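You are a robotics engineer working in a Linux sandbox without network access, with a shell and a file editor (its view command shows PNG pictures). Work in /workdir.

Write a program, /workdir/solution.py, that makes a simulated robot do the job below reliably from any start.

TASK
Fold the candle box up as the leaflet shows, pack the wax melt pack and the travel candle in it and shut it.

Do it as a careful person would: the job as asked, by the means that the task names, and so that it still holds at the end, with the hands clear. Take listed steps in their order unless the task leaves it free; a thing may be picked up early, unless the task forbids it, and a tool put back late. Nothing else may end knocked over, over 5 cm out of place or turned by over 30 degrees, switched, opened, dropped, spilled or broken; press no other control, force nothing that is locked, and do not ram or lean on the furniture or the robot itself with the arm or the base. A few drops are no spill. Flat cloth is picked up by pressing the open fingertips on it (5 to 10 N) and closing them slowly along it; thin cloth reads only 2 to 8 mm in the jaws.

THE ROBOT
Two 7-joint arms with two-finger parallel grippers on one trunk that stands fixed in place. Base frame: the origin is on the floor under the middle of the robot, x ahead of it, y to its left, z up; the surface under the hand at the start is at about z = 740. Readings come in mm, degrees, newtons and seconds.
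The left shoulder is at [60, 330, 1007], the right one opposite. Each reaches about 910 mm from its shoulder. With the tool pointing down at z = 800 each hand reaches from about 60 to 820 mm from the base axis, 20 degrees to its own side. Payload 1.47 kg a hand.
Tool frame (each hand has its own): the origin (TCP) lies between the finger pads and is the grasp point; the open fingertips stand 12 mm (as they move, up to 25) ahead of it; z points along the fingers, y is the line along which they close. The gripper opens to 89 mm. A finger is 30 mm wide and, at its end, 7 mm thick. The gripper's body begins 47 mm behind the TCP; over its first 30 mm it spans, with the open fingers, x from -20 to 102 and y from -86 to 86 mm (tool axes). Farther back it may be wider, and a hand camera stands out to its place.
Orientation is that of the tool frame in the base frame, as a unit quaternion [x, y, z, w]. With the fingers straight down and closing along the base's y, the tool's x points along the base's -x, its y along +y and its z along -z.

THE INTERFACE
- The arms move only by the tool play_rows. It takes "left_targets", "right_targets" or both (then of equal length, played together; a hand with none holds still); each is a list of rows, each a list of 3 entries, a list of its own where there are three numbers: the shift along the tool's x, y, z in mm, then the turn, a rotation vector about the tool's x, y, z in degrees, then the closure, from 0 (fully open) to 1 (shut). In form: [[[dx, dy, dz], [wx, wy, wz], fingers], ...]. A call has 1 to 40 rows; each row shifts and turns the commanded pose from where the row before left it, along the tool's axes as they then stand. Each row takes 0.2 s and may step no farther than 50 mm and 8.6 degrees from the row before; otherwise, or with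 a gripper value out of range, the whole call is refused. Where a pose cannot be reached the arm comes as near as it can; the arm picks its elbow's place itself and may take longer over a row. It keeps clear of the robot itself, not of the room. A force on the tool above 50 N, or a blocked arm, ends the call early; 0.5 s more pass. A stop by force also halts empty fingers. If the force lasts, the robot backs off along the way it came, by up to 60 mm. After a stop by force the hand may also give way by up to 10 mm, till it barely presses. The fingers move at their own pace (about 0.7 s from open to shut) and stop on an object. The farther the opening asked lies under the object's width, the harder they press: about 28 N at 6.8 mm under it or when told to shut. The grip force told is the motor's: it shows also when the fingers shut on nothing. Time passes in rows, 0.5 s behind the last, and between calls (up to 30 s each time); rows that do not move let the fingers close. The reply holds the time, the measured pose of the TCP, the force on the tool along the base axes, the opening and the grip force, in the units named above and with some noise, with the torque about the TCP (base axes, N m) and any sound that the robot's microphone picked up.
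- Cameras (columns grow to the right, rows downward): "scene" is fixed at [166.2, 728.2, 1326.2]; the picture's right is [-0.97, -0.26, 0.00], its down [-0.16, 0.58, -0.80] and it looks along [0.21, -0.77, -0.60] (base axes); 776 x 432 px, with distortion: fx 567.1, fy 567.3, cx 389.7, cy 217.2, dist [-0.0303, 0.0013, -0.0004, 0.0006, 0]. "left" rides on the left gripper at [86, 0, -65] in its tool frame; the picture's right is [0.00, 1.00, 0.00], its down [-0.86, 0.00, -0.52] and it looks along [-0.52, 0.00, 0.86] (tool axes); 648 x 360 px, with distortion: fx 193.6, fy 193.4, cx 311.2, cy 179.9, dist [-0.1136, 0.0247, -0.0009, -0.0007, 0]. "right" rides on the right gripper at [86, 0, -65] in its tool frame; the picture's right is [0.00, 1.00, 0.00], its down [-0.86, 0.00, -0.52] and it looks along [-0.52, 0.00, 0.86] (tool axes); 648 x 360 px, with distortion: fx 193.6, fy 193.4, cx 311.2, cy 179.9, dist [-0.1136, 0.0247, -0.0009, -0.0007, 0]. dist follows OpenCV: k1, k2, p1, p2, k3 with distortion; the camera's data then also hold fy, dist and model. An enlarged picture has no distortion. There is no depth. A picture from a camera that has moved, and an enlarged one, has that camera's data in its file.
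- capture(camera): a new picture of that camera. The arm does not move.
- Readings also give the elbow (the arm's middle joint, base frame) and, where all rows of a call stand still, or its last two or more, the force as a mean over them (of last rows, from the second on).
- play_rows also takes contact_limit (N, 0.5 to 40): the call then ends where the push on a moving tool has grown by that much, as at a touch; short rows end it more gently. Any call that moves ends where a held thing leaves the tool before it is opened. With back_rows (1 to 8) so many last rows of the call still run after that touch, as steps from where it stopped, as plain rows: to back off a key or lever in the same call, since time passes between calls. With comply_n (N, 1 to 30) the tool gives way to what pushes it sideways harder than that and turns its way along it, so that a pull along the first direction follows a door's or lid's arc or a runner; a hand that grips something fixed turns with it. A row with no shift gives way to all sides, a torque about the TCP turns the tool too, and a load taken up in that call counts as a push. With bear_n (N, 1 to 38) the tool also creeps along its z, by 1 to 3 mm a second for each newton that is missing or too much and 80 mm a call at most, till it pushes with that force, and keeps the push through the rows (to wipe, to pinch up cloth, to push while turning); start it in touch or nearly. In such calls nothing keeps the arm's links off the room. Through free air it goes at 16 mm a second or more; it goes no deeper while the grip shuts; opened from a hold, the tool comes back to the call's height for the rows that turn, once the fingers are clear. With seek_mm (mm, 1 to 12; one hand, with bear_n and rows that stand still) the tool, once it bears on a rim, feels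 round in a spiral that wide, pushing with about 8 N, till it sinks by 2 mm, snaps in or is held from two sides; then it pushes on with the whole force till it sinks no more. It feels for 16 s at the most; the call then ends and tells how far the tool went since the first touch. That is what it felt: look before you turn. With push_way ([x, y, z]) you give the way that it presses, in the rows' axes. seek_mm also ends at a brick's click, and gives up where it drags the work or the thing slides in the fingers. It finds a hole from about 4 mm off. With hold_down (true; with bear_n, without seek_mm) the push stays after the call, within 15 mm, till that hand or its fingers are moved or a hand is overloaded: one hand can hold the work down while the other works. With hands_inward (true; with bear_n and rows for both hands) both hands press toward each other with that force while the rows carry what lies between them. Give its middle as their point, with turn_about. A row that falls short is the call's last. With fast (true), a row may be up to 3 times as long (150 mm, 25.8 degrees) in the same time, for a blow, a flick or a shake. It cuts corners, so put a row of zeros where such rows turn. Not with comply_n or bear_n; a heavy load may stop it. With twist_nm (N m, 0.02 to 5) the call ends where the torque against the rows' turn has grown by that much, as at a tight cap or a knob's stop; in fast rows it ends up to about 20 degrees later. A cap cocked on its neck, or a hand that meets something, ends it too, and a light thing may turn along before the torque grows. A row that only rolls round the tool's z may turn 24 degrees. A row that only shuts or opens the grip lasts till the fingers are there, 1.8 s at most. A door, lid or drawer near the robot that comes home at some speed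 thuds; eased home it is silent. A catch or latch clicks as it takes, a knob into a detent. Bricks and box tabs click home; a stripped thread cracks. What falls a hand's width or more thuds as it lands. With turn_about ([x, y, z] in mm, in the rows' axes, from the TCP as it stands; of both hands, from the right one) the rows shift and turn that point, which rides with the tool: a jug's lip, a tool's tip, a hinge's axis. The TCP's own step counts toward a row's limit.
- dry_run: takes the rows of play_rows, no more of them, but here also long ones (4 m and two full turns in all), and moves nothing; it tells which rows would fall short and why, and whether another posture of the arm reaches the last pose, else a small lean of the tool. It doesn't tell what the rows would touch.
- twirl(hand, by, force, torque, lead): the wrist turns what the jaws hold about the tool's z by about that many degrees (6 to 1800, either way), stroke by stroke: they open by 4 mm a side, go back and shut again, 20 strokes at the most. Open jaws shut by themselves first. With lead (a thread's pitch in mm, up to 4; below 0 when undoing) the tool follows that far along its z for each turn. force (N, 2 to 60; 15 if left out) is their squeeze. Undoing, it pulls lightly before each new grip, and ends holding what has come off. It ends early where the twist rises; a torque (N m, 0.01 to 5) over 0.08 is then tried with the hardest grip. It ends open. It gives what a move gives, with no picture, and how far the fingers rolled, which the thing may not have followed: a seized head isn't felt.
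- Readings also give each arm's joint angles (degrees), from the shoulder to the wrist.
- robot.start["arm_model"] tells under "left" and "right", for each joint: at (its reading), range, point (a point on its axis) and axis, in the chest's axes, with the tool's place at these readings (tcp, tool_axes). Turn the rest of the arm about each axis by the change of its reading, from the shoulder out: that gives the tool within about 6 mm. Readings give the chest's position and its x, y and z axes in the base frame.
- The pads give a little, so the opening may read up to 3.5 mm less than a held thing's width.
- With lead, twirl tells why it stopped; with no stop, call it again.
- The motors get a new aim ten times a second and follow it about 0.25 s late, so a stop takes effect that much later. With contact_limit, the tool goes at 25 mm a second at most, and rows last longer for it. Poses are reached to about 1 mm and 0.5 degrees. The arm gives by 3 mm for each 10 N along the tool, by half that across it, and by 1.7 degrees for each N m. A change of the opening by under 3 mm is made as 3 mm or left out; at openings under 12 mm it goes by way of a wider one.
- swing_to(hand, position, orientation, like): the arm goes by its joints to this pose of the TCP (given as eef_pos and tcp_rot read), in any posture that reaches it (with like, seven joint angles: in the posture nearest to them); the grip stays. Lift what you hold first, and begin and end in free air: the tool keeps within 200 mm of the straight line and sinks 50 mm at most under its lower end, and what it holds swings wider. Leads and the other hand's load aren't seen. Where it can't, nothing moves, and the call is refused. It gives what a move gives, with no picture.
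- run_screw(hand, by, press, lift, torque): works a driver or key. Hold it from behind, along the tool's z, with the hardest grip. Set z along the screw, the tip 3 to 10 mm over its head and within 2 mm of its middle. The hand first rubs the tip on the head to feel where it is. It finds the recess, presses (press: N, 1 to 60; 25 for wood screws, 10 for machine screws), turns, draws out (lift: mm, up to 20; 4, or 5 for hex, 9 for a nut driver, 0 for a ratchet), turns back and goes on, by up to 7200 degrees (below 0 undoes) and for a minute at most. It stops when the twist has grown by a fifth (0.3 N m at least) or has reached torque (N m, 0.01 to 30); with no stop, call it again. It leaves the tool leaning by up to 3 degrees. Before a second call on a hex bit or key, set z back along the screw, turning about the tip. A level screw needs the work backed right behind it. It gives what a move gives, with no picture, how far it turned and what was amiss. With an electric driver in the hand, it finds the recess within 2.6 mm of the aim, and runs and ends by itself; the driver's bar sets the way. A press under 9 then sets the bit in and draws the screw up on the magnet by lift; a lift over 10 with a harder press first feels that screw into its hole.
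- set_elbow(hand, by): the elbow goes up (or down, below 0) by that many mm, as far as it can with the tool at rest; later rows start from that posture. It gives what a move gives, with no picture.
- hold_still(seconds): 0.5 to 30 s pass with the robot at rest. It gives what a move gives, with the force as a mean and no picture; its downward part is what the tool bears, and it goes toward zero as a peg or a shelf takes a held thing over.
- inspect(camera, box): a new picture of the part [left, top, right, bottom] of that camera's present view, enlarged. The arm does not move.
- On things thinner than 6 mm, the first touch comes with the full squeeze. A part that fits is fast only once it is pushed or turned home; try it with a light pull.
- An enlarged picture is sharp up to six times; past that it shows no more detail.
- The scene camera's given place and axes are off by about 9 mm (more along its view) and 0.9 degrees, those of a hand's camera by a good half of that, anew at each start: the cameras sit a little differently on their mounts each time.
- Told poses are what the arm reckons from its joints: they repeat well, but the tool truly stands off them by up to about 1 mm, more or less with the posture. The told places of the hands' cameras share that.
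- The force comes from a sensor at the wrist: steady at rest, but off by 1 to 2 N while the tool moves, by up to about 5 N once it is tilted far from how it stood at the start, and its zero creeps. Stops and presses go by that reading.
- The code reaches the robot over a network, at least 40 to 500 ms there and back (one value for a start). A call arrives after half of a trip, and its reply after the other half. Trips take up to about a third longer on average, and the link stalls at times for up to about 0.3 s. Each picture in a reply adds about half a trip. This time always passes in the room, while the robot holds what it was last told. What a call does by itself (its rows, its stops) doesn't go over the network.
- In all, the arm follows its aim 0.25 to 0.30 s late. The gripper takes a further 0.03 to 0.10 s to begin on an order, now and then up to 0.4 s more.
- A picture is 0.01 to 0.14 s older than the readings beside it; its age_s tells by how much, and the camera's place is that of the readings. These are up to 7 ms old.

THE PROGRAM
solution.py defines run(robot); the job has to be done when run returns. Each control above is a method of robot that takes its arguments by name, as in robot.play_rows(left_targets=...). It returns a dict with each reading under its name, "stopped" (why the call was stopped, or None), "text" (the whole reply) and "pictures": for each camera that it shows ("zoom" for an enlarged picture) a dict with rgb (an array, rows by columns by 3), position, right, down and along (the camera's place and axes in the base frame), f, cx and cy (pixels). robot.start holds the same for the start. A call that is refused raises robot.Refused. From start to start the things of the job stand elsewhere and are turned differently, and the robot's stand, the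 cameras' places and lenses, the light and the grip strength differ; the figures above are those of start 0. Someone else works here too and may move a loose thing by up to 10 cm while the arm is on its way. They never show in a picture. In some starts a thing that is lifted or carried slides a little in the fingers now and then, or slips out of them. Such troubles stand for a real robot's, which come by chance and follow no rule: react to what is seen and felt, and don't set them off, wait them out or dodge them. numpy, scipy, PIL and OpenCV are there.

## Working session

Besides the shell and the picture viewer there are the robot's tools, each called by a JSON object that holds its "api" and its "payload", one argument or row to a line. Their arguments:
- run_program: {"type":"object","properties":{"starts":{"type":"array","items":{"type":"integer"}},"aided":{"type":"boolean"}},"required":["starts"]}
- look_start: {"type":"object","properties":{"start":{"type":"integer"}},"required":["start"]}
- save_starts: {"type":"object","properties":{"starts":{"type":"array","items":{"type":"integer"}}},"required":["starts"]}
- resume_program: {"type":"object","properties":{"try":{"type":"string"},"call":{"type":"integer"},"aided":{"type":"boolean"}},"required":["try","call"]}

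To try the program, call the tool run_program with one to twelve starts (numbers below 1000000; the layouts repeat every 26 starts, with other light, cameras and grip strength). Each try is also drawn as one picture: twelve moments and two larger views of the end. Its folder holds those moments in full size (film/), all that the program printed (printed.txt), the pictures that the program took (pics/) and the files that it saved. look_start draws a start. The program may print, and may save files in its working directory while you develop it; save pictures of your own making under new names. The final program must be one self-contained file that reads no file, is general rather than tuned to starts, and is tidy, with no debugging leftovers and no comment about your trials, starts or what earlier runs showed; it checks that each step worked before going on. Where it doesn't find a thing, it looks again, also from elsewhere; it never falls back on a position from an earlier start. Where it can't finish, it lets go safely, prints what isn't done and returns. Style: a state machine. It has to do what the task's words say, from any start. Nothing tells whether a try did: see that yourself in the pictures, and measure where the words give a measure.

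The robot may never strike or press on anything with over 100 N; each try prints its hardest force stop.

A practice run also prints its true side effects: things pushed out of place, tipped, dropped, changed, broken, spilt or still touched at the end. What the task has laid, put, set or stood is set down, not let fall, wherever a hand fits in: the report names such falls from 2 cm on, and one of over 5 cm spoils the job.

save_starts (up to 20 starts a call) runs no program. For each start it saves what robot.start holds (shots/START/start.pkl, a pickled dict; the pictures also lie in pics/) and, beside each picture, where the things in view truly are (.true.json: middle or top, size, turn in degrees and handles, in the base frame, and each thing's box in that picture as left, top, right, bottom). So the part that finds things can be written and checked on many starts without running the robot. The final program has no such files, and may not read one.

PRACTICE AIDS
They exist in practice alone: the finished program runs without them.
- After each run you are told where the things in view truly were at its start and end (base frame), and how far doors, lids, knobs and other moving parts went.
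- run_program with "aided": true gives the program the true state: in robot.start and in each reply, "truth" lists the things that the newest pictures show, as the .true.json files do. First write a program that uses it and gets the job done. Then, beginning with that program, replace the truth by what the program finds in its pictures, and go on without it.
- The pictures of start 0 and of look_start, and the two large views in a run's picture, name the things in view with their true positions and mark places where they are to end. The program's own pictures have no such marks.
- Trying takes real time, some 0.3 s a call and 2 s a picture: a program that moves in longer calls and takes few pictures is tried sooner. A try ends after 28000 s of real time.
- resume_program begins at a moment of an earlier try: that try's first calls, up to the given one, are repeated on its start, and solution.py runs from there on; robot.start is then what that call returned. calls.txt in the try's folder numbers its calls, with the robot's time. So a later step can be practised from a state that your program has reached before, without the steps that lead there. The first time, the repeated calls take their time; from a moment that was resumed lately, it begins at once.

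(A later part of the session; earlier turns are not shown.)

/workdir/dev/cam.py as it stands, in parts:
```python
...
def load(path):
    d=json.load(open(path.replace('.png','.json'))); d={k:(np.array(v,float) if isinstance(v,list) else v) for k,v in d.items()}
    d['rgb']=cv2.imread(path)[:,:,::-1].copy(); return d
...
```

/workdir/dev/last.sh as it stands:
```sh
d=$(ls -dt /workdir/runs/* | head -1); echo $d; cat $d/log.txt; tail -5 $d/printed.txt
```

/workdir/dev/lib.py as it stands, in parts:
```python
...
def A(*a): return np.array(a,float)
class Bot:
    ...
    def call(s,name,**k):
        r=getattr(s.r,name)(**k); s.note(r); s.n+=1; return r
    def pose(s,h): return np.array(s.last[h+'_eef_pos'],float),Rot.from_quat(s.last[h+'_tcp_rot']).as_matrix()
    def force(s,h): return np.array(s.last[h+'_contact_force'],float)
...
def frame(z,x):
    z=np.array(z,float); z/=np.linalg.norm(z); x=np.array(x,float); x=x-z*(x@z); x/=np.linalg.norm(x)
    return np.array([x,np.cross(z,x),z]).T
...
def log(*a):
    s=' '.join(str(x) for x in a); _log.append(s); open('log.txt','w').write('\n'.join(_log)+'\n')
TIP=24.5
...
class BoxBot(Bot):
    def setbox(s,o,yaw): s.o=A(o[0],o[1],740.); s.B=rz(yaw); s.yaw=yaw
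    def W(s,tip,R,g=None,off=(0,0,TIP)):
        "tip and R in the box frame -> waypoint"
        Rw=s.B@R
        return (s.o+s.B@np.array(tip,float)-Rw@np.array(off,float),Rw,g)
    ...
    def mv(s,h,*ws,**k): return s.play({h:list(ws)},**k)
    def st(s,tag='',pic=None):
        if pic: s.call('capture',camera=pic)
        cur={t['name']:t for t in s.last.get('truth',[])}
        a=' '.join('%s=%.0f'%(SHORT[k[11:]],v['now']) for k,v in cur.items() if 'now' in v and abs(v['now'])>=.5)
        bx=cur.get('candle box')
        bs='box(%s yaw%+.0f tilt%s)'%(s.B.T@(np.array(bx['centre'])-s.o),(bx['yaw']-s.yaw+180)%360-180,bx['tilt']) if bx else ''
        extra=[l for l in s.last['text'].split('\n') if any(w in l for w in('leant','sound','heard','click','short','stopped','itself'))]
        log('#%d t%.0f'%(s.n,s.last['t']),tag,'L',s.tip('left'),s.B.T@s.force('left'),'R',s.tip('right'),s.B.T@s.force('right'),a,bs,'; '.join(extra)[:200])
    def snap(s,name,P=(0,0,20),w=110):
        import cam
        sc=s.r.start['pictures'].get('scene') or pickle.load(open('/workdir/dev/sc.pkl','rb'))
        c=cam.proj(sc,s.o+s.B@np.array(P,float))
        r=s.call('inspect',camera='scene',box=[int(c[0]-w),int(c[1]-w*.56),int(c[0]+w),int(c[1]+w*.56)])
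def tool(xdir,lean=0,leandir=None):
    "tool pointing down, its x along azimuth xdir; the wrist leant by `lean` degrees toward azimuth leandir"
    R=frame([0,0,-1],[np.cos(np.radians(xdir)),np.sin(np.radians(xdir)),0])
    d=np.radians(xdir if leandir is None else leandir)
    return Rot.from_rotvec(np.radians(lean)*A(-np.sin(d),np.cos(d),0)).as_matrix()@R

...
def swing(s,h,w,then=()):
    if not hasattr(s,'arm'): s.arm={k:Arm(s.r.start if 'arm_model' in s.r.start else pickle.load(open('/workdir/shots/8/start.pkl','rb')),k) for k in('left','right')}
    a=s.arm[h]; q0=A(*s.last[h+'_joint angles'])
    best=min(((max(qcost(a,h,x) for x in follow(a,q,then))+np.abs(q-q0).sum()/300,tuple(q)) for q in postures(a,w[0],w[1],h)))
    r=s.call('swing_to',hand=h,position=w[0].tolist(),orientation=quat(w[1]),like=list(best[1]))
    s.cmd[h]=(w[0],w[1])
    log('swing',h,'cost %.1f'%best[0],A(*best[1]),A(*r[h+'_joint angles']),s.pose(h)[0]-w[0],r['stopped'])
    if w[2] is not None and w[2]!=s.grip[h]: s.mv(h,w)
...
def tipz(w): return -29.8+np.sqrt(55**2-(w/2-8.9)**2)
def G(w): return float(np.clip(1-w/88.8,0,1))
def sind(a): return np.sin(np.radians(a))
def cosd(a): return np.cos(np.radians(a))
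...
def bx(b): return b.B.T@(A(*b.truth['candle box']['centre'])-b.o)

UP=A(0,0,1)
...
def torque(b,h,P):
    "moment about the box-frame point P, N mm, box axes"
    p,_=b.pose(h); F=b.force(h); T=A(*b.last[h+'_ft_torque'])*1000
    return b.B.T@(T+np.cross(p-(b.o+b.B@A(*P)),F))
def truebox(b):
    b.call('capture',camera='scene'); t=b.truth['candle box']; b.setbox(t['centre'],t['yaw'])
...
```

{"api": "run_program", "payload": {
  "starts": [8],
  "aided": true
}}

```text
start 8: the program ran to its end; ended at 101 s after 86 calls; force stops 0; side effects: none; picture: runs/019_start8/film.png
truly, at the start (base frame, mm): candle box middle [436.0, -4.0, 741.0], turned 170.0 degrees; wax melt pack middle [610.0, -216.0, 752.0], turned 137.0 degrees; candle box inside top [436.0, -6.0, 743.0], turned 170.0 degrees; travel candle middle [617.0, 73.0, 754.0], turned -82.0 degrees; candle box lid middle [407.0, -164.0, 741.0], turned to -0.0 degrees (shut 90.0, open 0.0); candle box lid flap middle [393.0, -237.0, 741.0], turned to 0.0 degrees (shut 90.0, open 0.0); candle box left lid wing middle [484.0, -181.0, 741.0], turned to 0.0 degrees (shut 90.0, open 0.0); candle box right lid wing middle [329.0, -152.0, 741.0], turned to 0.0 degrees (shut 90.0, open 0.0); candle box back wall middle [421.0, -87.0, 741.0], turned to -0.0 degrees (shut 90.0, open 0.0); candle box left back ear middle [508.0, -102.0, 741.0], turned to 0.0 degrees (shut 90.0, open 0.0); yellow t-shirt middle [440.0, 286.0, 768.0], its own corners (two of the hem, then the upper outer ends) [[377.0, 304.0, 742.0], [406.0, 217.0, 742.0], [436.0, 190.0, 741.0], [396.0, 368.0, 741.0]], the middle of its top edge [540.0, 265.0, 742.0], 20% lying open; candle box right back ear middle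 [334.0, -70.0, 741.0], turned to 0.0 degrees (shut 90.0, open 0.0); candle box inner wall middle [459.0, 123.0, 741.0], turned to 0.0 degrees (shut 90.0, open 0.0); candle box wall top middle [455.0, 101.0, 741.0], turned to 0.0 degrees (shut 90.0, open 0.0); candle box right front ear middle [364.0, 95.0, 741.0], turned to -0.0 degrees (shut 90.0, open 0.0); candle box front wall middle [451.0, 78.0, 741.0], turned to -0.0 degrees (shut 90.0, open 0.0)
truly, at the end (base frame, mm): candle box middle [436.0, -4.0, 741.0], turned 170.0 degrees; wax melt pack middle [610.0, -216.0, 752.0], turned 137.0 degrees; candle box inside top [436.0, -6.0, 743.0], turned 170.0 degrees; travel candle middle [617.0, 73.0, 754.0], turned -82.0 degrees; candle box right back ear middle [334.0, -70.0, 741.0], turned to 0.0 degrees (shut 90.0, open 0.0); candle box right side middle [349.0, 12.0, 741.0], turned to 0.0 degrees (shut 90.0, open 0.0); candle box right lid wing middle [329.0, -152.0, 741.0], turned to 0.0 degrees (shut 90.0, open 0.0); candle box back wall middle [421.0, -87.0, 741.0], turned to -0.0 degrees (shut 90.0, open 0.0); candle box lid middle [407.0, -164.0, 741.0], turned to -0.0 degrees (shut 90.0, open 0.0); candle box right front ear middle [364.0, 95.0, 741.0], turned to -0.0 degrees (shut 90.0, open 0.0); candle box front wall middle [451.0, 78.0, 741.0], turned to -0.0 degrees (shut 90.0, open 0.0); candle box left back ear middle [508.0, -102.0, 741.0], turned to 0.0 degrees (shut 90.0, open 0.0); candle box lid flap middle [393.0, -237.0, 741.0], turned to 0.0 degrees (shut 90.0, open 0.0); candle box wall top middle [455.0, 101.0, 741.0], turned to 0.0 degrees (shut 90.0, open 0.0); candle box left side middle [523.0, -20.0, 741.0], turned to -0.0 degrees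 (shut 90.0, open 0.0); candle box left lid wing middle [484.0, -181.0, 741.0], turned to 0.0 degrees (shut 90.0, open 0.0)
truly, parts that move: candle box lid turns from 90 (shut) to 0 (open) degrees: -0 at the start, -0 to -0 on the way, -0 at the end; candle box lid flap turns from 90 (shut) to 0 (open) degrees: 0 at the start, 0 to 0 on the way, 0 at the end; candle box left lid wing turns from 90 (shut) to 0 (open) degrees: 0 at the start, 0 to 0 on the way, 0 at the end; candle box right lid wing turns from 90 (shut) to 0 (open) degrees: 0 at the start, 0 to 0 on the way, 0 at the end; candle box back wall turns from 90 (shut) to 0 (open) degrees: -0 at the start, -0 to -0 on the way, -0 at the end; candle box left back ear turns from 90 (shut) to 0 (open) degrees: 0 at the start, 0 to 0 on the way, 0 at the end; candle box right back ear turns from 90 (shut) to 0 (open) degrees: 0 at the start, 0 to 0 on the way, 0 at the end; candle box inner wall turns from 90 (shut) to 0 (open) degrees: 0 at the start, 0 to 0 on the way, 0 at the end
```

```bash
cd /workdir; sh dev/last.sh | sed -E 's/^swing ([a-z]*) cost ([0-9.]*) \[[^]]*\] (\[[^]]*\]).*/\1 \2 \3/' | cut -c1-400
```

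```text
/workdir/runs/019_start8
left 1.6 [  83.   -49.1  -57.   115.6  -39.6   95.  -146.6]
right 0.5 [  84.5    5.9  -22.   122.1  -15.2   46.6 -107.3]
right hand would fall short: row 17, 18, 19, 20, 21 (row 17: the arm would meet the robot's body; short by 10.0 mm and 0.0 degrees; no clear posture reaches the last pose from here)
RES right 100 180 ["0:170  meet the robot's body", "15:180  meet the robot's body", "25:180  meet the robot's body", "35:280  meet the robot's body"]
right 0.6 [ 87.3   6.  -24.7 122.1 -15.1  46.4  72.7]
RES right 100 0 ["0:170  meet the robot's body", "15:180  meet the robot's body", "25:180  meet the robot's body", "35:190  meet the robot's body"]
right 0.4 [ 79.3   5.8 -16.4 121.9 -16.2  46.8 -16.7]
RES right 100 90 ["0:170  meet the robot's body", "15:170  meet the robot's body", "25:180  meet the robot's body", "35:180  meet the robot's body"]
right 5.1 [138.6  27.  -81.2 121.8  18.9  47.5 138.3]
RES right 100 -90 ["0:170  meet the robot's body", "15:170  meet the robot's body", "25:180  meet the robot's body", "35:280  meet the robot's body"]
left 1.0 [  82.9  -48.9  -57.   115.4  -39.4   94.9 -146.7]
right 3.4 [  50.7  -18.8    0.9  148.2  -16.9   42.2 -116.7]
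RES right -50 180 ["0:170  meet the robot's body", "15:180  meet the robot's body", "25:180  meet the robot's body", "35:280  meet the robot's body"]
right 2.1 [ 51.5 -18.6   0.2 148.1 -17.8  42.5  64. ]
RES right -50 0 ["0:170  meet the robot's body", "15:180  meet the robot's body", "25:180  meet the robot's body", "35:190  meet the robot's body"]
right 1.8 [ 55.1 -18.6  -3.4 148.  -19.2  42.8 -25.1]
RES right -50 90 ["0:170  meet the robot's body", "15:180  meet the robot's body", "25:180  meet the robot's body", "35:180  meet the robot's body"]
right 4.0 [ -9.1 -36.6  59.9 147.5  28.6  45.2 118.9]
RES right -50 -90 ["0:170  meet the robot's body", "15:180  meet the robot's body", "25:180  meet the robot's body", "35:180  meet the robot's body"]
right 2.6 [-76.2 -48.9  58.3 114.1  40.2  95.2 155.4]
left 4.1 [100.2 -41.2 -49.6 151.6 -51.6  60.4 -95.5]
RES left 100 180 ["0:170  meet the robot's body", "15:180  meet the robot's body", "25:180  meet the robot's body", "35:190  meet the robot's body"]
left 4.1 [110.6 -51.3 -56.6 150.4 -59.5  69.8  89.9]
RES left 100 0 ["0:170  meet the robot's body", "15:180  meet the robot's body", "25:180  meet the robot's body", "35:190  meet the robot's body"]
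left 6.5 [ -8.5 -44.9  54.6 153.7  34.7  48.6 108.4]
RES left 100 90 ["0:170  meet the robot's body", "15:260  meet the robot's body", "25:290  meet the robot's body", "35:330  meet the robot's body"]
left 5.0 [102.3 -43.  -51.3 151.2 -52.7  62.1  -5. ]
RES left 100 -90 ["0:170  meet the robot's body", "15:170  meet the robot's body", "25:180  meet the robot's body", "35:180  meet the robot's body"]
right 1.9 [-76.1 -48.9  58.3 114.1  40.1  95.1 155.3]
left 0.8 [  86.8   -2.6  -26.6  131.4  -20.1   45.1 -106.1]
RES left -50 180 ["0:170  meet the robot's body", "15:180  meet the robot's body", "25:180  meet the robot's body", "35:190  meet the robot's body"]
left 0.6 [ 75.6  -2.3 -15.5 131.2 -19.3  45.3  73. ]
RES left -50 0 ["0:170  meet the robot's body", "15:180  meet the robot's body", "25:180  meet the robot's body", "35:190  meet the robot's body"]
left 3.6 [-27.2 -27.   83.2 131.3  20.3  45.2 133.8]
RES left -50 90 ["0:170  meet the robot's body", "15:170  meet the robot's body", "25:180  meet the robot's body", "35:250  meet the robot's body"]
left 0.9 [ -0.6  -4.8  60.1 131.7 -13.1  43.8 -21.5]
RES left -50 -90 ["0:170  meet the robot's body", "15:170  meet the robot's body", "25:180  meet the robot's body", "35:180  meet the robot's body"]
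```

```bash
cd /workdir
cat >> dev/lib.py <<'EOF'

def pad(b,C,d,al,w,cam,s=0.,n=UP):
    """Inner pad of the outer finger as a ramp leant al toward d; the pad point s from the tip is at C."""
    d=A(*d); eu=sind(al)*d+cosd(al)*n; ev=cosd(al)*d-sind(al)*n
    return b.W(A(*C)-s*eu-ev*w/2,frame(-eu,cam),G(w),(0,0,tipz(w)))
def hold(b,h,P,R,f):
    b.mv(h,b.W([*P,25],R,1),b.W([*P,6],R,1)); b.mv(h,b.W([*P,0],R,1),contact_limit=2,step=2)
    b.mv(h,*[(*b.cmd[h],1)]*4,bear_n=f,hold_down=True,push_way=((b.B@R).T@A(0,0,-1)).tolist()); b.st('hold')
EOF
cat > solution.py <<'EOF'
import sys; sys.path.insert(0,'/workdir/dev')
from lib import *
def run(robot):
    b=BoxBot(robot); b.setbox([436,-4.3],169.6)
    RL=tool(-90); cam=(0,1,0); d=(-1,0,0); w=60; Y=25; h='right'
    P=lambda C,al,s=0: pad(b,C,d,al,w,cam,s)
    b.swing('left',b.W([89,-30,200],RL,1),[b.W([89,-30,0],RL,1)])
    b.swing(h,P([-116,Y,150],4),[P([-116,Y,0],4),P([-116,Y,30],45),P([-30,Y,150],30)])
    hold(b,'left',(91,-20),RL,15); truebox(b)
    b.mv(h,P([-114,Y,6],4)); b.mv(h,P([-114,Y,-2],4),contact_limit=2,step=1); b.st('table')
    def corner():
        p,R=b.pose(h); return b.B.T@(p+R@A(0,0,tipz(w))-b.o)+A(-cosd(4),0,-sind(4))*w/2
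    z0=corner()[2]; log('corner',corner())
    x=-107.
    for i in range(4):
        b.mv(h,P([x,Y,z0],4),P([x,Y,z0],4),P([x,Y,z0],4),step=2); F=b.B.T@b.force(h); b.st('x%.1f'%x)
        if abs(-F[0]-2.5)<.5: break
        x+=np.clip((2.5+F[0])/1.5,-1,1.5)
    r=69-x
    def C(tau,al,s): return P([69-r*cosd(tau),Y,z0+1+r*sind(tau)],al,s)
    last=(0,4,1)
    for nxt in((1,4,1),(2,10,1),(4,25,1),(7,45,1),(7,45,12),(15,45,14),(30,35,14),(45,25,14),(60,15,14),(30,35,14),(15,45,14),(7,45,14)):
        b.mv(h,*[C(*v) for v in np.linspace(last,nxt,6)[1:]]); last=nxt; b.st(str(nxt))
        if nxt[0]in(7,60): b.snap('a',(-69,0,40),90)
EOF
```

```text
(no output)
```

{"api": "run_program", "payload": {
  "starts": [8],
  "aided": true
}}

```text
start 8: the program ran to its end; ended at 56 s after 27 calls; force stops 0; side effects: candle box right side is still touched; picture: runs/020_start8/film.png
truly, at the start (base frame, mm): candle box middle [436.0, -4.0, 741.0], turned 170.0 degrees; wax melt pack middle [610.0, -216.0, 752.0], turned 137.0 degrees; candle box inside top [436.0, -6.0, 743.0], turned 170.0 degrees; travel candle middle [617.0, 73.0, 754.0], turned -82.0 degrees; candle box lid middle [407.0, -164.0, 741.0], turned to -0.0 degrees (shut 90.0, open 0.0); candle box lid flap middle [393.0, -237.0, 741.0], turned to 0.0 degrees (shut 90.0, open 0.0); candle box left lid wing middle [484.0, -181.0, 741.0], turned to 0.0 degrees (shut 90.0, open 0.0); candle box right lid wing middle [329.0, -152.0, 741.0], turned to 0.0 degrees (shut 90.0, open 0.0); candle box back wall middle [421.0, -87.0, 741.0], turned to -0.0 degrees (shut 90.0, open 0.0); candle box left back ear middle [508.0, -102.0, 741.0], turned to 0.0 degrees (shut 90.0, open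 0.0); yellow t-shirt middle [440.0, 286.0, 768.0], its own corners (two of the hem, then the upper outer ends) [[377.0, 304.0, 742.0], [406.0, 217.0, 742.0], [436.0, 190.0, 741.0], [396.0, 368.0, 741.0]], the middle of its top edge [540.0, 265.0, 742.0], 20% lying open; candle box right back ear middle [334.0, -70.0, 741.0], turned to 0.0 degrees (shut 90.0, open 0.0); candle box inner wall middle [459.0, 123.0, 741.0], turned to 0.0 degrees (shut 90.0, open 0.0); candle box wall top middle [455.0, 101.0, 741.0], turned to 0.0 degrees (shut 90.0, open 0.0); candle box right front ear middle [364.0, 95.0, 741.0], turned to -0.0 degrees (shut 90.0, open 0.0); candle box front wall middle [451.0, 78.0, 741.0], turned to -0.0 degrees (shut 90.0, open 0.0)
truly, at the end (base frame, mm): candle box middle [437.0, -5.0, 742.0], turned 169.0 degrees; wax melt pack middle [610.0, -216.0, 752.0], turned 137.0 degrees; candle box inside top [436.0, -7.0, 743.0], turned 169.0 degrees; travel candle middle [617.0, 73.0, 754.0], turned -82.0 degrees; candle box right side middle [349.0, 11.0, 741.0], turned to -0.0 degrees (shut 90.0, open 0.0); candle box left side middle [524.0, -21.0, 742.0], turned to 1.2 degrees (shut 90.0, open 0.0); candle box right front ear middle [365.0, 95.0, 742.0], turned to 0.1 degrees (shut 90.0, open 0.0); candle box left back ear middle [508.0, -103.0, 742.0], turned to -0.0 degrees (shut 90.0, open 0.0); candle box right back ear middle [335.0, -70.0, 742.0], turned to 0.0 degrees (shut 90.0, open 0.0); candle box front wall middle [452.0, 77.0, 742.0], turned to 0.7 degrees (shut 90.0, open 0.0); candle box back wall middle [421.0, -87.0, 742.0], turned to -0.0 degrees (shut 90.0, open 0.0); candle box left front ear middle [539.0, 62.0, 742.0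], turned to -0.0 degrees (shut 90.0, open 0.0); candle box wall top middle [456.0, 100.0, 742.0], turned to -0.0 degrees (shut 90.0, open 0.0); candle box inner wall middle [460.0, 122.0, 742.0], turned to -0.0 degrees (shut 90.0, open 0.0); candle box left lid wing middle [484.0, -182.0, 742.0], turned to -0.0 degrees (shut 90.0, open 0.0); candle box lid middle [407.0, -165.0, 742.0], turned to 0.1 degrees (shut 90.0, open 0.0)
truly, parts that move: candle box lid turns from 90 (shut) to 0 (open) degrees: -0 at the start, -0 to 0.1 on the way, 0.1 at the end; candle box lid flap turns from 90 (shut) to 0 (open) degrees: 0 at the start, 0 to 0 on the way, 0 at the end; candle box left lid wing turns from 90 (shut) to 0 (open) degrees: 0 at the start, 0 to 0 on the way, -0 at the end; candle box right lid wing turns from 90 (shut) to 0 (open) degrees: 0 at the start, 0 to 0.1 on the way, 0.1 at the end; candle box back wall turns from 90 (shut) to 0 (open) degrees: -0 at the start, -0 to 1.3 on the way, -0 at the end; candle box left back ear turns from 90 (shut) to 0 (open) degrees: 0 at the start, 0 to 0 on the way, -0 at the end; candle box right back ear turns from 90 (shut) to 0 (open) degrees: 0 at the start, 0 to 0 on the way, 0 at the end; candle box inner wall turns from 90 (shut) to 0 (open) degrees: 0 at the start, 0 to 0 on the way, -0 at the end
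```

```bash
cd /workdir; sh dev/last.sh | sed -E 's/ L \[[^]]*\]//' | cut -c1-170
```

```text
/workdir/runs/020_start8
swing left cost 1.1 [ 43.6 -10.6   0.9 128.8   0.2  61.8 124. ] [ 39.6 -10.6   4.7 128.8   0.8  61.8 123.4] [ 0.2 -0.1 -0.2] None
swing right cost 14.1 [ 36.2  18.2  -5.9 102.2   5.   62.8 128.5] [ 37.7  18.4  -7.6 101.9   5.4  63.  128.1] [0.3 0.2 0.2] None
#7 t22 hold [ 4.4 -2.8 15.9] R [-86.1  25.  148.9] [ 0.1  0.  -0.1]  box([-0.1  0.7  2. ] yaw+0 tilt0) 
#10 t27 table [ 4.  -2.7 15.7] R [-84.   25.    0.4] [0.1 0.  0. ]  box([0. 0. 2.] yaw+0 tilt0) stopped in row 6 (right hand): the force on the tool changed by as much as
corner [-114.2   25.     1.8]
#11 t29 x-107.0 [ 4.2 -2.7 15.6] R [-78.1  25.6   0.8] [-2.3 -0.2  0. ]  box([0. 0. 2.] yaw+0 tilt0) 
#12 t31 (1, 4, 1) [ 4.2 -2.7 15.8] R [-77.8  25.5   3.7] [-3.1 -0.3 -0.2] RS=1 box([0. 0. 3.] yaw+0 tilt1) 
#13 t33 (2, 10, 1) [ 4.2 -2.7 15.5] R [-77.8  25.6   8.9] [-2.   0.  -0.2] RS=2 BW=1 box([0. 0. 4.] yaw+0 tilt2) 
#14 t35 (4, 25, 1) [ 4.4 -2.4 16.1] R [-78.3  25.6  24.1] [-2.3 -0.  -0.3] RS=4 LS=1 BW=1 FW=0 box([0. 0. 6.] yaw+0 tilt4) 
#15 t37 (7, 45, 1) [ 3.9 -2.5 15.3] R [-81.8  25.5  42.1] [0.2 0.1 0. ] LS=1 FW=1 box([0. 0. 2.] yaw-1 tilt0) 
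#17 t40 (7, 45, 12) [ 4.  -2.5 15.4] R [-73.7  25.1  34.2] [ 0.2 -0.1 -0.2] LS=1 FW=1 box([0. 0. 2.] yaw-1 tilt0) 
#19 t42 (15, 45, 14) [ 3.8 -2.6 15.2] R [-68.   25.4  56.5] [-0.   0.1 -0.1] LS=1 FW=1 box([0. 0. 2.] yaw-1 tilt0) 
#20 t44 (30, 35, 14) [ 4.1 -2.6 15.6] R [-49.2  25.4  93.3] [ 0.2 -0.1  0. ] FW=1 LS=1 box([0. 0. 2.] yaw-1 tilt0) 
#21 t47 (45, 25, 14) [ 3.8 -2.3 15.4] R [-21.   25.5 123. ] [-0.1 -0.1 -0.2] FW=1 LS=1 box([-1.  -0.2  2. ] yaw-1 tilt0) 
#22 t49 (60, 15, 14) [ 3.7 -2.5 14.8] R [ 14.5  26.2 145.3] [-0.1  0.2  0. ] FW=1 LS=1 box([-1.  -0.2  2. ] yaw-1 tilt0) 
#24 t51 (30, 35, 14) [ 4.  -2.6 15.5] R [-48.7  26.1  92.8] [-0.1 -0.   0. ] FW=1 LS=1 box([-1.  -0.2  2. ] yaw-1 tilt0) 
#25 t53 (15, 45, 14) [ 4.  -2.5 15.2] R [-68.   25.   57.2] [-0.5  0.1  0. ] LS=1 FW=1 box([-1.  -0.2  2. ] yaw-1 tilt0) 
#26 t55 (7, 45, 14) [ 4.2 -2.9 15.6] R [-73.   25.4  32.9] [-0.1  0.1  0.1] LS=1 FW=1 box([-1.  -0.2  2. ] yaw-1 tilt0) 
```

```bash
cd /workdir; python3 - <<'EOF'
s=open('solution.py').read()
a=s.index("    b.mv(h,P([-114,Y,6],4))")
s=s[:a]+'''    def corner():
        p,R=b.pose(h); return b.B.T@(p+R@A(0,0,tipz(w))-b.o)+A(-cosd(4),0,-sind(4))*w/2
    for N,follow in((3,0),(4.5,0),(3,1)):
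        b.mv(h,P([-114,Y,30],4),P([-114,Y,6],4)); b.mv(h,P([-114,Y,-2],4),contact_limit=2,step=1); b.st('table')
        z0=corner()[2]-.3; log('corner',corner())
        x=-107.
        for i in range(4):
            b.mv(h,P([x,Y,z0],4),P([x,Y,z0],4),P([x,Y,z0],4),step=2); F=b.B.T@b.force(h); b.st('x%.1f'%x)
            if abs(-F[0]-N)<.4: break
            x+=np.clip((N+F[0])/1.5,-1,1.5)
        r=69-x
        def C(tau): return P([69-r*cosd(tau),Y,z0+r*sind(tau)],4-follow*tau*.7)
        last=0
        for nxt in(5,15,25,35,45,25,10):
            b.mv(h,*[C(v) for v in np.linspace(last,nxt,6)[1:]]); last=nxt; F=b.B.T@b.force(h)
            b.st('%g ax %.1f tan %.1f'%(nxt,-F[0]*cosd(nxt)+F[2]*sind(nxt),-F[0]*sind(nxt)-F[2]*cosd(nxt)))
            if np.linalg.norm(F)<.8: break
        b.mv(h,P([-125,Y,60],4)); b.call('hold_still',seconds=3); b.st('free')
        if b.truth['candle box right side']['now']>8: break
'''
open('solution.py','w').write(s)
EOF
```

```text
(no output)
```

{"api": "resume_program", "payload": {
  "try": "020_start8",
  "call": 1,
  "aided": true
}}

```text
start 8: the program ran to its end; ended at 73 s after 31 calls; force stops 0; side effects: candle box right side is still touched; picture: runs/021_start8/film.png
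truly, at the start (base frame, mm): candle box middle [436.0, -4.0, 741.0], turned 170.0 degrees; wax melt pack middle [610.0, -216.0, 752.0], turned 137.0 degrees; candle box inside top [436.0, -6.0, 743.0], turned 170.0 degrees; travel candle middle [617.0, 73.0, 754.0], turned -82.0 degrees; candle box lid middle [407.0, -164.0, 741.0], turned to -0.0 degrees (shut 90.0, open 0.0); candle box lid flap middle [393.0, -237.0, 741.0], turned to 0.0 degrees (shut 90.0, open 0.0); candle box left lid wing middle [484.0, -181.0, 741.0], turned to 0.0 degrees (shut 90.0, open 0.0); candle box right lid wing middle [329.0, -152.0, 741.0], turned to 0.0 degrees (shut 90.0, open 0.0); candle box back wall middle [421.0, -87.0, 741.0], turned to -0.0 degrees (shut 90.0, open 0.0); candle box left back ear middle [508.0, -102.0, 741.0], turned to 0.0 degrees (shut 90.0, open 0.0); yellow t-shirt middle [440.0, 286.0, 768.0], its own corners (two of the hem, then the upper outer ends) [[377.0, 304.0, 742.0], [406.0, 217.0, 742.0], [436.0, 190.0, 741.0], [396.0, 368.0, 741.0]], the middle of its top edge [540.0, 265.0, 742.0], 20% lying open; candle box right back ear middle [334.0, -70.0, 741.0], turned to 0.0 degrees (shut 90.0, open 0.0); candle box inner wall middle [459.0, 123.0, 741.0], turned to 0.0 degrees (shut 90.0, open 0.0); candle box wall top middle [455.0, 101.0, 741.0], turned to 0.0 degrees (shut 90.0, open 0.0); candle box right front ear middle [364.0, 95.0, 741.0], turned to -0.0 degrees (shut 90.0, open 0.0); candle box front wall middle [451.0, 78.0, 741.0], turned to -0.0 degrees (shut 90.0, open 0.0)
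truly, at the end (base frame, mm): candle box middle [436.0, -6.0, 753.0], turned 169.0 degrees; wax melt pack middle [610.0, -216.0, 752.0], turned 137.0 degrees; candle box inside top [436.0, -8.0, 755.0], turned 169.0 degrees; travel candle middle [617.0, 73.0, 754.0], turned -82.0 degrees; candle box right side middle [350.0, 10.0, 741.0], turned to 9.9 degrees (shut 90.0, open 0.0); candle box left side middle [522.0, -22.0, 769.0], turned to 1.3 degrees (shut 90.0, open 0.0); candle box right front ear middle [366.0, 94.0, 742.0], turned to 0.2 degrees (shut 90.0, open 0.0); candle box left back ear middle [506.0, -104.0, 769.0], turned to -0.0 degrees (shut 90.0, open 0.0); candle box right back ear middle [335.0, -71.0, 742.0], turned to 0.1 degrees (shut 90.0, open 0.0); candle box front wall middle [452.0, 76.0, 754.0], turned to 2.0 degrees (shut 90.0, open 0.0); candle box left front ear middle [538.0, 61.0, 769.0], turned to 0.3 degrees (shut 90.0, open 0.0); candle box wall top middle [456.0, 99.0, 755.0], turned to -0.0 degrees (shut 90.0, open 0.0); candle box back wall middle [421.0, -88.0, 754.0], turned to 1.8 degrees (shut 90.0, open 0.0); candle box inner wall middle [460.0, 121.0, 756.0], turned to -0.0 degrees (shut 90.0, open 0.0); candle box left lid wing middle [481.0, -182.0, 771.0], turned to -0.0 degrees (shut 90.0, open 0.0); candle box lid middle [405.0, -165.0, 758.0], turned to 1.4 degrees (shut 90.0, open 0.0)
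truly, parts that move: candle box lid turns from 90 (shut) to 0 (open) degrees: -0 at the start, -0.1 to 5.2 on the way, 1.4 at the end; candle box lid flap turns from 90 (shut) to 0 (open) degrees: 0 at the start, 0 to 0 on the way, 0 at the end; candle box left lid wing turns from 90 (shut) to 0 (open) degrees: 0 at the start, 0 to 0 on the way, -0 at the end; candle box right lid wing turns from 90 (shut) to 0 (open) degrees: 0 at the start, 0 to 0 on the way, 0 at the end; candle box back wall turns from 90 (shut) to 0 (open) degrees: -0 at the start, -0 to 12.3 on the way, 1.8 at the end; candle box left back ear turns from 90 (shut) to 0 (open) degrees: 0 at the start, 0 to 0 on the way, -0 at the end; candle box right back ear turns from 90 (shut) to 0 (open) degrees: 0 at the start, 0 to 0.1 on the way, 0.1 at the end; candle box inner wall turns from 90 (shut) to 0 (open) degrees: 0 at the start, 0 to 0 on the way, -0 at the end
```

```bash
cd /workdir; sh dev/last.sh | sed -E 's/ L \[[^]]*\]//' | cut -c1-150
```

```text
/workdir/runs/021_start8
swing left cost 0.0 [ 43.6 -10.7   0.9 128.8   0.2  61.8 124. ] [ 39.6 -10.7   4.7 128.8   0.8  61.8 123.4] [ 0.2  0.  -0.1] None
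swing right cost 14.1 [ 36.2  18.2  -5.9 102.1   5.   62.8 128.5] [ 36.4  18.5  -6.2 101.7   5.   63.3 128.2] [ 0.3 -0.4 -0.2] None
#7 t24 hold [ 3.8 -2.3 13.6] R [-85.9  25.5 148.4] [0. 0. 0.]  box([-1.1  0.5  2. ] yaw+0 tilt0) 
#10 t29 table [ 4.3 -2.4 15.6] R [-83.5  26.    0.4] [-0.   0.2  0.4]  box([0. 0. 2.] yaw+0 tilt0) stopped in row 6 (right hand): the force on the too
corner [-113.7   26.     1.8]
#11 t31 x-107.0 [ 4.1 -2.6 15.6] R [-77.4  24.8  -0.1] [-2.5 -0.3  0.7]  box([0. 0. 1.] yaw+0 tilt0) 
#12 t32 x-106.7 [ 4.2 -2.7 15.5] R [-77.4  24.8  -0.1] [-2.8 -0.5  0.6]  box([0. 0. 2.] yaw+0 tilt0) 
#13 t34 5 ax 3.1 tan 0.6 [ 4.2 -2.4 15.4] R [-76.4  25.   14.8] [-3.1 -0.9 -0.3] RS=4 LS=1 BW=2 FW=1 box([1.  0.2 7. ] yaw-1 tilt5) 
#14 t36 15 ax 3.0 tan 1.2 [ 4.4 -2.8 16.1] R [-71.2  25.6  44.9] [-3.2 -1.  -0.4] RS=13 LS=4 BW=4 FW=1 LID=1 box([ 2.   0.3 18. ] yaw-1 tilt14) 
#15 t38 25 ax -0.0 tan 0.1 [ 4.1 -2.7 15.5] R [-59.5  25.   74.3] [ 0.   0.  -0.1] LS=1 FW=1 box([0. 0. 2.] yaw-1 tilt0) 
#17 t44 free [ 4.  -2.3 15.3] R [-94.5  25.3  58.6] [-0.2  0.1  0. ] LS=1 FW=1 box([-0.2  1.   2. ] yaw-1 tilt0) 
#19 t48 table [ 4.  -2.4 15.4] R [-83.5  25.4   0.1] [-0.1  0.1  0. ] LS=1 FW=1 box([-0.2  1.   2. ] yaw-1 tilt0) stopped in row 7 (right hand): the f
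corner [-113.6   25.4    1.5]
#20 t50 x-107.0 [ 4.  -2.4 15.2] R [-78.   24.9   0.1] [-2.8 -0.1  0.7] LS=1 FW=1 box([-0.2  1.   2. ] yaw-1 tilt0) 
#21 t52 x-105.9 [ 4.1 -2.5 15.3] R [-77.9  24.9   0.1] [-2.7 -0.1  0.6] LS=1 FW=1 box([-0.2  1.   2. ] yaw-1 tilt0) 
#22 t53 x-104.7 [ 3.9 -2.6 15.5] R [-77.7  25.   -0. ] [-4.5 -0.8  0.2] LS=1 FW=1 box([-0.2  1.   2. ] yaw-1 tilt0) 
#23 t55 5 ax 4.6 tan 0.7 [ 4.1 -2.5 15.3] R [-76.9  25.2  14.8] [-4.6  0.4 -0.3] RS=5 LS=1 BW=1 FW=1 box([-0.2  1.   7. ] yaw-1 tilt5) 
#24 t57 15 ax 5.2 tan 1.2 [ 4.1 -2.5 15.7] R [-71.4  25.3  44.5] [-5.3 -0.4  0.2] RS=14 LS=4 BW=4 FW=1 LID=1 box([ 2.   0.3 18. ] yaw-1 tilt14) 
#25 t59 25 ax 5.1 tan 1.5 [ 4.2 -2.3 15.6] R [-61.1  24.9  73.5] [-5.2  0.3  0.8] RS=23 LS=4 FW=1 BW=6 LID=2 box([ 5.9  1.  30. ] yaw-1 tilt24) 
#26 t61 35 ax 4.7 tan 1.6 [ 4.3 -2.6 16.2] R [-46.2  24.8 100.1] [-4.8 -0.1  1.4] RS=33 LS=5 FW=1 BW=9 LID=4 box([11.   0.9 40. ] yaw-1 tilt33) 
#27 t63 45 ax 5.1 tan 2.1 [ 4.5 -2.6 15.5] R [-26.9  24.7 124. ] [-5.1 -0.6  2.1] RS=42 LS=7 FW=1 BW=12 LID=5 box([18.2  0.2 49. ] yaw+0 tilt43) 
#28 t65 25 ax 4.7 tan 0.4 [ 3.8 -2.7 15.1] R [-61.   25.5  74.4] [-4.5  0.5  1.6] RS=24 LS=4 FW=2 BW=5 LID=3 box([ 4.9  0.9 29. ] yaw-1 tilt24) 
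#29 t67 10 ax 4.6 tan -0.1 [ 3.5 -2.3 14.7] R [-74.9  25.9  30.7] [-4.6  0.5  0.9] RS=9 LS=2 BW=2 FW=2 LID=1 box([-0.2  1.  13. ] yaw-1 tilt9) 
#31 t73 free [ 3.6 -2.3 14.5] R [-94.6  25.1  58.3] [-0.1 -0.  -0.1] RS=10 LS=1 FW=2 BW=2 LID=1 box([ 0.8  1.2 13. ] yaw-1 tilt10) 
```

```bash
cd /workdir; tail -3 runs/021_start8/calls.txt
cat >> dev/lib.py <<'EOF'

def sidepath(b,H,d,th,w,cam,s=14.,L=39.5,a0=35.,a1=0.):
    d=A(*d); e=cosd(th)*d+sind(th)*UP; out=sind(th)*d-cosd(th)*UP
    al=np.interp(th,[90-a0,100],[a0,a1]); E=A(*H)+L*e+1.3*out
    if th<90-a0:
        s=min(s,(E[2]-.8-6.5*sind(al))/cosd(al))
        return pad(b,E,d,al,w,cam,s)
    return pad(b,E-s*e,d,al,w,cam,0)
EOF
cat > solution.py <<'EOF'
import sys; sys.path.insert(0,'/workdir/dev')
from lib import *
def run(robot):
    b=BoxBot(robot); b.setbox([436,-5],169)
    cam=(0,-1,0); d=(1,0,0); w=24; h='left'; H=(69,0,1.3)
    P=lambda th: sidepath(b,H,d,th,w,cam,s=11)
    b.mv(h,b.W([91,-20,40],tool(-90),1),b.W([91,-60,150],tool(-90),1))
    RR=tool(180,35)
    b.mv('right',b.W([-60,60,200],b.B.T@b.cmd['right'][1],1))
    b.swing('right',b.W([-15,0,100],RR,1),[b.W([-15,0,0],RR,1)])
    b.call('capture',camera='scene'); b.st('flat'); truebox(b)
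    o=(15,0,TIP-1.5)
    b.mv('right',b.W([-10,0,8],RR,1,o)); b.mv('right',b.W([-10,0,0],RR,1,o),contact_limit=2,step=2)
    b.mv('right',*[(*b.cmd['right'],1)]*6,bear_n=30,hold_down=True,push_way=((b.B@RR).T@A(0,0,-1)).tolist()); b.st('hold'); truebox(b)
    p=pad(b,(116,0,4.4),d,35,w,cam)
    b.swing(h,(p[0]+A(0,0,80),*p[1:]),[p,P(50),P(130)])
    b.mv(h,p); b.st('ready')
    def M():
        return -torque(b,h,A(*H)+bx(b)*A(1,1,0))[1]
    cur=10
    for mx,back in ((30,12),(60,20),(90,35),(110,50),(130,60),(150,70),(165,80)):
        for th in (mx-15,mx):
            b.mv(h,*[P(a) for a in np.linspace(cur,th,max(2,int(abs(th-cur)/5)+1))]); cur=th
            b.st('th%g M=%.0f'%(th,-M()))
        if mx==90: b.call('hold_still',seconds=10); b.st('  10s M=%.0f'%-M()); b.snap('a',(40,0,30),90)
        b.mv(h,*[P(a) for a in np.linspace(cur,back,max(2,int(abs(back-cur)/5)+1))]); cur=back; b.st('  back%g M=%.0f'%(back,-M()))
    b.call('hold_still',seconds=10); b.st('free')
    b.call('hold_still',seconds=30); b.st('free')
EOF
```

```text
30 67.3 s play_rows
31 68.7 s play_rows
32 72.6 s hold_still
```

{"api": "resume_program", "payload": {
  "try": "021_start8",
  "call": 31,
  "aided": true
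}}

```text
start 8: the program crashed; ended at 118 s after 21 calls; force stops 0; side effects: candle box is still touched; candle box right side is still touched; picture: runs/022_start8/film.png
truly, at the start (base frame, mm): candle box middle [436.0, -4.0, 741.0], turned 170.0 degrees; wax melt pack middle [610.0, -216.0, 752.0], turned 137.0 degrees; candle box inside top [436.0, -6.0, 743.0], turned 170.0 degrees; travel candle middle [617.0, 73.0, 754.0], turned -82.0 degrees; candle box lid middle [407.0, -164.0, 741.0], turned to -0.0 degrees (shut 90.0, open 0.0); candle box lid flap middle [393.0, -237.0, 741.0], turned to 0.0 degrees (shut 90.0, open 0.0); candle box left lid wing middle [484.0, -181.0, 741.0], turned to 0.0 degrees (shut 90.0, open 0.0); candle box right lid wing middle [329.0, -152.0, 741.0], turned to 0.0 degrees (shut 90.0, open 0.0); candle box back wall middle [421.0, -87.0, 741.0], turned to -0.0 degrees (shut 90.0, open 0.0); candle box left back ear middle [508.0, -102.0, 741.0], turned to 0.0 degrees (shut 90.0, open 0.0); yellow t-shirt middle [440.0, 286.0, 768.0], its own corners (two of the hem, then the upper outer ends) [[377.0, 304.0, 742.0], [406.0, 217.0, 742.0], [436.0, 190.0, 741.0], [396.0, 368.0, 741.0]], the middle of its top edge [540.0, 265.0, 742.0], 20% lying open; candle box right back ear middle [334.0, -70.0, 741.0], turned to 0.0 degrees (shut 90.0, open 0.0); candle box inner wall middle [459.0, 123.0, 741.0], turned to 0.0 degrees (shut 90.0, open 0.0); candle box wall top middle [455.0, 101.0, 741.0], turned to 0.0 degrees (shut 90.0, open 0.0); candle box right front ear middle [364.0, 95.0, 741.0], turned to -0.0 degrees (shut 90.0, open 0.0); candle box front wall middle [451.0, 78.0, 741.0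], turned to -0.0 degrees (shut 90.0, open 0.0)
truly, at the end (base frame, mm): candle box middle [440.0, -3.0, 741.0], turned 170.0 degrees; wax melt pack middle [610.0, -216.0, 752.0], turned 137.0 degrees; candle box inside top [439.0, -4.0, 743.0], turned 170.0 degrees; travel candle middle [617.0, 73.0, 754.0], turned -82.0 degrees; candle box right side middle [369.0, 10.0, 761.0], turned to 81.4 degrees (shut 90.0, open 0.0); candle box left side middle [527.0, -18.0, 742.0], turned to 1.3 degrees (shut 90.0, open 0.0); candle box right back ear middle [354.0, -71.0, 761.0], turned to 0.1 degrees (shut 90.0, open 0.0); candle box back wall middle [425.0, -85.0, 741.0], turned to 0.0 degrees (shut 90.0, open 0.0); candle box front wall middle [455.0, 80.0, 742.0], turned to 1.0 degrees (shut 90.0, open 0.0); candle box right front ear middle [384.0, 94.0, 761.0], turned to 0.2 degrees (shut 90.0, open 0.0); candle box wall top middle [459.0, 102.0, 742.0], turned to -0.0 degrees (shut 90.0, open 0.0); candle box left back ear middle [512.0, -100.0, 742.0], turned to -0.0 degrees (shut 90.0, open 0.0); candle box left front ear middle [542.0, 65.0, 742.0], turned to 0.2 degrees (shut 90.0, open 0.0); candle box inner wall middle [463.0, 125.0, 743.0], turned to -0.0 degrees (shut 90.0, open 0.0); candle box lid middle [411.0, -162.0, 742.0], turned to 0.0 degrees (shut 90.0, open 0.0); candle box right lid wing middle [333.0, -151.0, 742.0], turned to 1.4 degrees (shut 90.0, open 0.0)
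truly, parts that move: candle box lid turns from 90 (shut) to 0 (open) degrees: -0 at the start, -0.1 to 5.2 on the way, 0 at the end; candle box lid flap turns from 90 (shut) to 0 (open) degrees: 0 at the start, 0 to 0 on the way, 0 at the end; candle box left lid wing turns from 90 (shut) to 0 (open) degrees: 0 at the start, 0 to 0 on the way, -0 at the end; candle box right lid wing turns from 90 (shut) to 0 (open) degrees: 0 at the start, 0 to 1.4 on the way, 1.4 at the end; candle box back wall turns from 90 (shut) to 0 (open) degrees: -0 at the start, -0 to 12.3 on the way, 0 at the end; candle box left back ear turns from 90 (shut) to 0 (open) degrees: 0 at the start, 0 to 0 on the way, -0 at the end; candle box right back ear turns from 90 (shut) to 0 (open) degrees: 0 at the start, 0 to 0.1 on the way, 0.1 at the end; candle box inner wall turns from 90 (shut) to 0 (open) degrees: 0 at the start, 0 to 0 on the way, -0 at the end
Traceback (most recent call last):
  File "solution.py", line 25, in run
    if mx==90: b.call('hold_still',seconds=10); b.st('  10s M=%.0f'%-M()); b.snap('a',(40,0,30),90)
                                                                           ~~~~~~^^^^^^^^^^^^^^^^^^
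  File "/workdir/dev/lib.py", line 115, in snap
    sc=s.r.start['pictures'].get('scene') or pickle.load(open('/workdir/dev/sc.pkl','rb'))
                                                         ~~~~^^^^^^^^^^^^^^^^^^^^^^^^^^^^
FileNotFoundError: [Errno 2] No such file or directory: '/workdir/dev/sc.pkl'
```

```bash
cd /workdir; sh dev/last.sh | sed -E 's/ R \[[^]]*\]//' | cut -c1-170
```

```text
/workdir/runs/022_start8
swing right cost 3.7 [25.6 36.8  3.8 84.7 19.5 86.8 34.1] [24.5 37.   5.3 84.5 18.7 86.7 34.6] [-0.3 -0.3 -0.4] None
#4 t76 flat L [ 92.  -61.3 143.3] [-0.1 -0.  -0.2] [-0.1  0.1  0.2] LS=1 FW=1 RS=13 box([0. 0. 2.] yaw+1 tilt0) 
#8 t83 hold L [ 91.3 -62.6 143.5] [ 0.   0.4 -0.1] [ 7.9  8.9 30.9] LS=1 FW=1 RS=13 box([-0.8 -1.2  1. ] yaw+0 tilt0) 
swing left cost 6.7 [-16.1 -40.5  89.4 157.2  45.5  11.5 114.7] [-16.2 -40.7  89.2 156.9  45.6  12.2 114.5] [ 0.1 -0.1  0.4] None
#12 t90 ready L [107.3   0.4  12.3] [-0.4  0.3 -0.3] [ 6.4  8.  30.1] RS=13 LS=1 FW=1 RW=1 box([-1.  -0.2  1. ] yaw+0 tilt0) 
#13 t91 th15 M=-14 L [94.4 -0.1 12.3] [-0.2  0.6 -0.1] [ 6.1  7.8 30.1] RS=13 LS=1 FW=1 RW=1 box([-1.  -0.2  1. ] yaw+0 tilt0) 
#14 t93 th30 M=38 L [89.2 -0.3 18.7] [ 2.3  0.  -0.9] [ 6.   7.6 30. ] RS=27 LS=1 FW=1 RW=1 box([-1.  -0.2  1. ] yaw+0 tilt0) 
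#15 t94   back12 M=-34 L [95.7 -0.4 11.8] [-0.4  0.3 -0.1] [ 5.7  7.3 29.8] RS=18 LS=1 FW=1 RW=1 box([-0.8 -1.2  1. ] yaw+0 tilt0) 
#16 t97 th45 M=79 L [84.3  0.4 25.8] [ 4.6 -0.  -0.6] [ 5.1  6.6 29.3] RS=39 LS=1 FW=1 RW=1 box([-0.8 -1.2  1. ] yaw+0 tilt0) 
#17 t99 th60 M=121 L [76.5  0.  31.5] [ 3.3  0.7 -1.7] [ 4.5  5.9 28.2] RS=54 LS=1 FW=1 RW=1 box([-1.8 -1.3  1. ] yaw+0 tilt0) 
#18 t102   back20 M=-65 L [91.2 -0.5 12.1] [-0.4  0.4  0.1] [ 4.5  6.  28.7] RS=25 LS=1 FW=1 RW=1 box([-1.8 -1.3  1. ] yaw+0 tilt0) 
#19 t105 th75 M=122 L [68.3 -0.1 32.5] [ 2.4  1.2 -3.1] [ 4.2  5.4 28.4] RS=68 LS=1 FW=1 RW=1 box([-1.8 -1.3  1. ] yaw+0 tilt0) 
#20 t107 th90 M=101 L [60.7  0.1 31.3] [ 2.8  0.6 -2.1] [ 4.1  5.3 28.3] RS=81 LS=1 FW=1 RW=1 box([-1.8 -1.3  1. ] yaw+0 tilt0) 
#21 t118   10s M=129 L [60.1 -0.3 31.5] [ 2.6  0.3 -2.2] [ 3.8  4.7 29.7] RS=81 LS=1 FW=1 RW=1 box([-2.8 -1.5  1. ] yaw+0 tilt0) 
                                                                           ~~~~~~^^^^^^^^^^^^^^^^^^
  File "/workdir/dev/lib.py", line 115, in snap
    sc=s.r.start['pictures'].get('scene') or pickle.load(open('/workdir/dev/sc.pkl','rb'))
                                                         ~~~~^^^^^^^^^^^^^^^^^^^^^^^^^^^^
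FileNotFoundError: [Errno 2] No such file or directory: '/workdir/dev/sc.pkl'
```

```bash
cd /workdir; python3 - <<'EOF'
s=open('dev/lib.py').read()
s=s.replace("""        sc=s.r.start['pictures'].get('scene') or pickle.load(open('/workdir/dev/sc.pkl','rb'))
""","""        if not hasattr(s,'sc'): s.sc=(s.r.start.get('pictures') or {}).get('scene') or s.call('capture',camera='scene')['pictures']['scene']
        sc=s.sc
""")
open('dev/lib.py','w').write(s)
EOF
tail -1 runs/022_start8/calls.txt
cat > solution.py <<'EOF'
import sys; sys.path.insert(0,'/workdir/dev')
from lib import *
def run(robot):
    b=BoxBot(robot); b.setbox([440,-3],170); b.call('capture',camera='scene')
    cam=(0,-1,0); d=(1,0,0); w=24; h='left'; H=(69,0,1.3)
    P=lambda th: sidepath(b,H,d,th,w,cam,s=11)
    M=lambda: torque(b,h,A(*H)+bx(b)*A(1,1,0))[1]
    cur=85
    for mx,back in ((0,35),(110,45),(130,55),(150,65),(165,70),(178,75)):
        for th in (mx-15,mx) if mx else ():
            b.mv(h,*[P(a) for a in np.linspace(cur,th,max(2,int(abs(th-cur)/5)+1))]); cur=th
            b.st('th%g M=%.0f'%(th,M()))
        b.mv(h,*[P(a) for a in np.linspace(cur,back,max(2,int(abs(back-cur)/5)+1))]); cur=back; b.st('  back%g M=%.0f'%(back,M()))
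        if mx==130: b.call('hold_still',seconds=20); b.st('free')
    b.call('hold_still',seconds=10); b.st('free')
    b.call('hold_still',seconds=30); b.st('free')
EOF
```

```text
52 117.8 s hold_still
```

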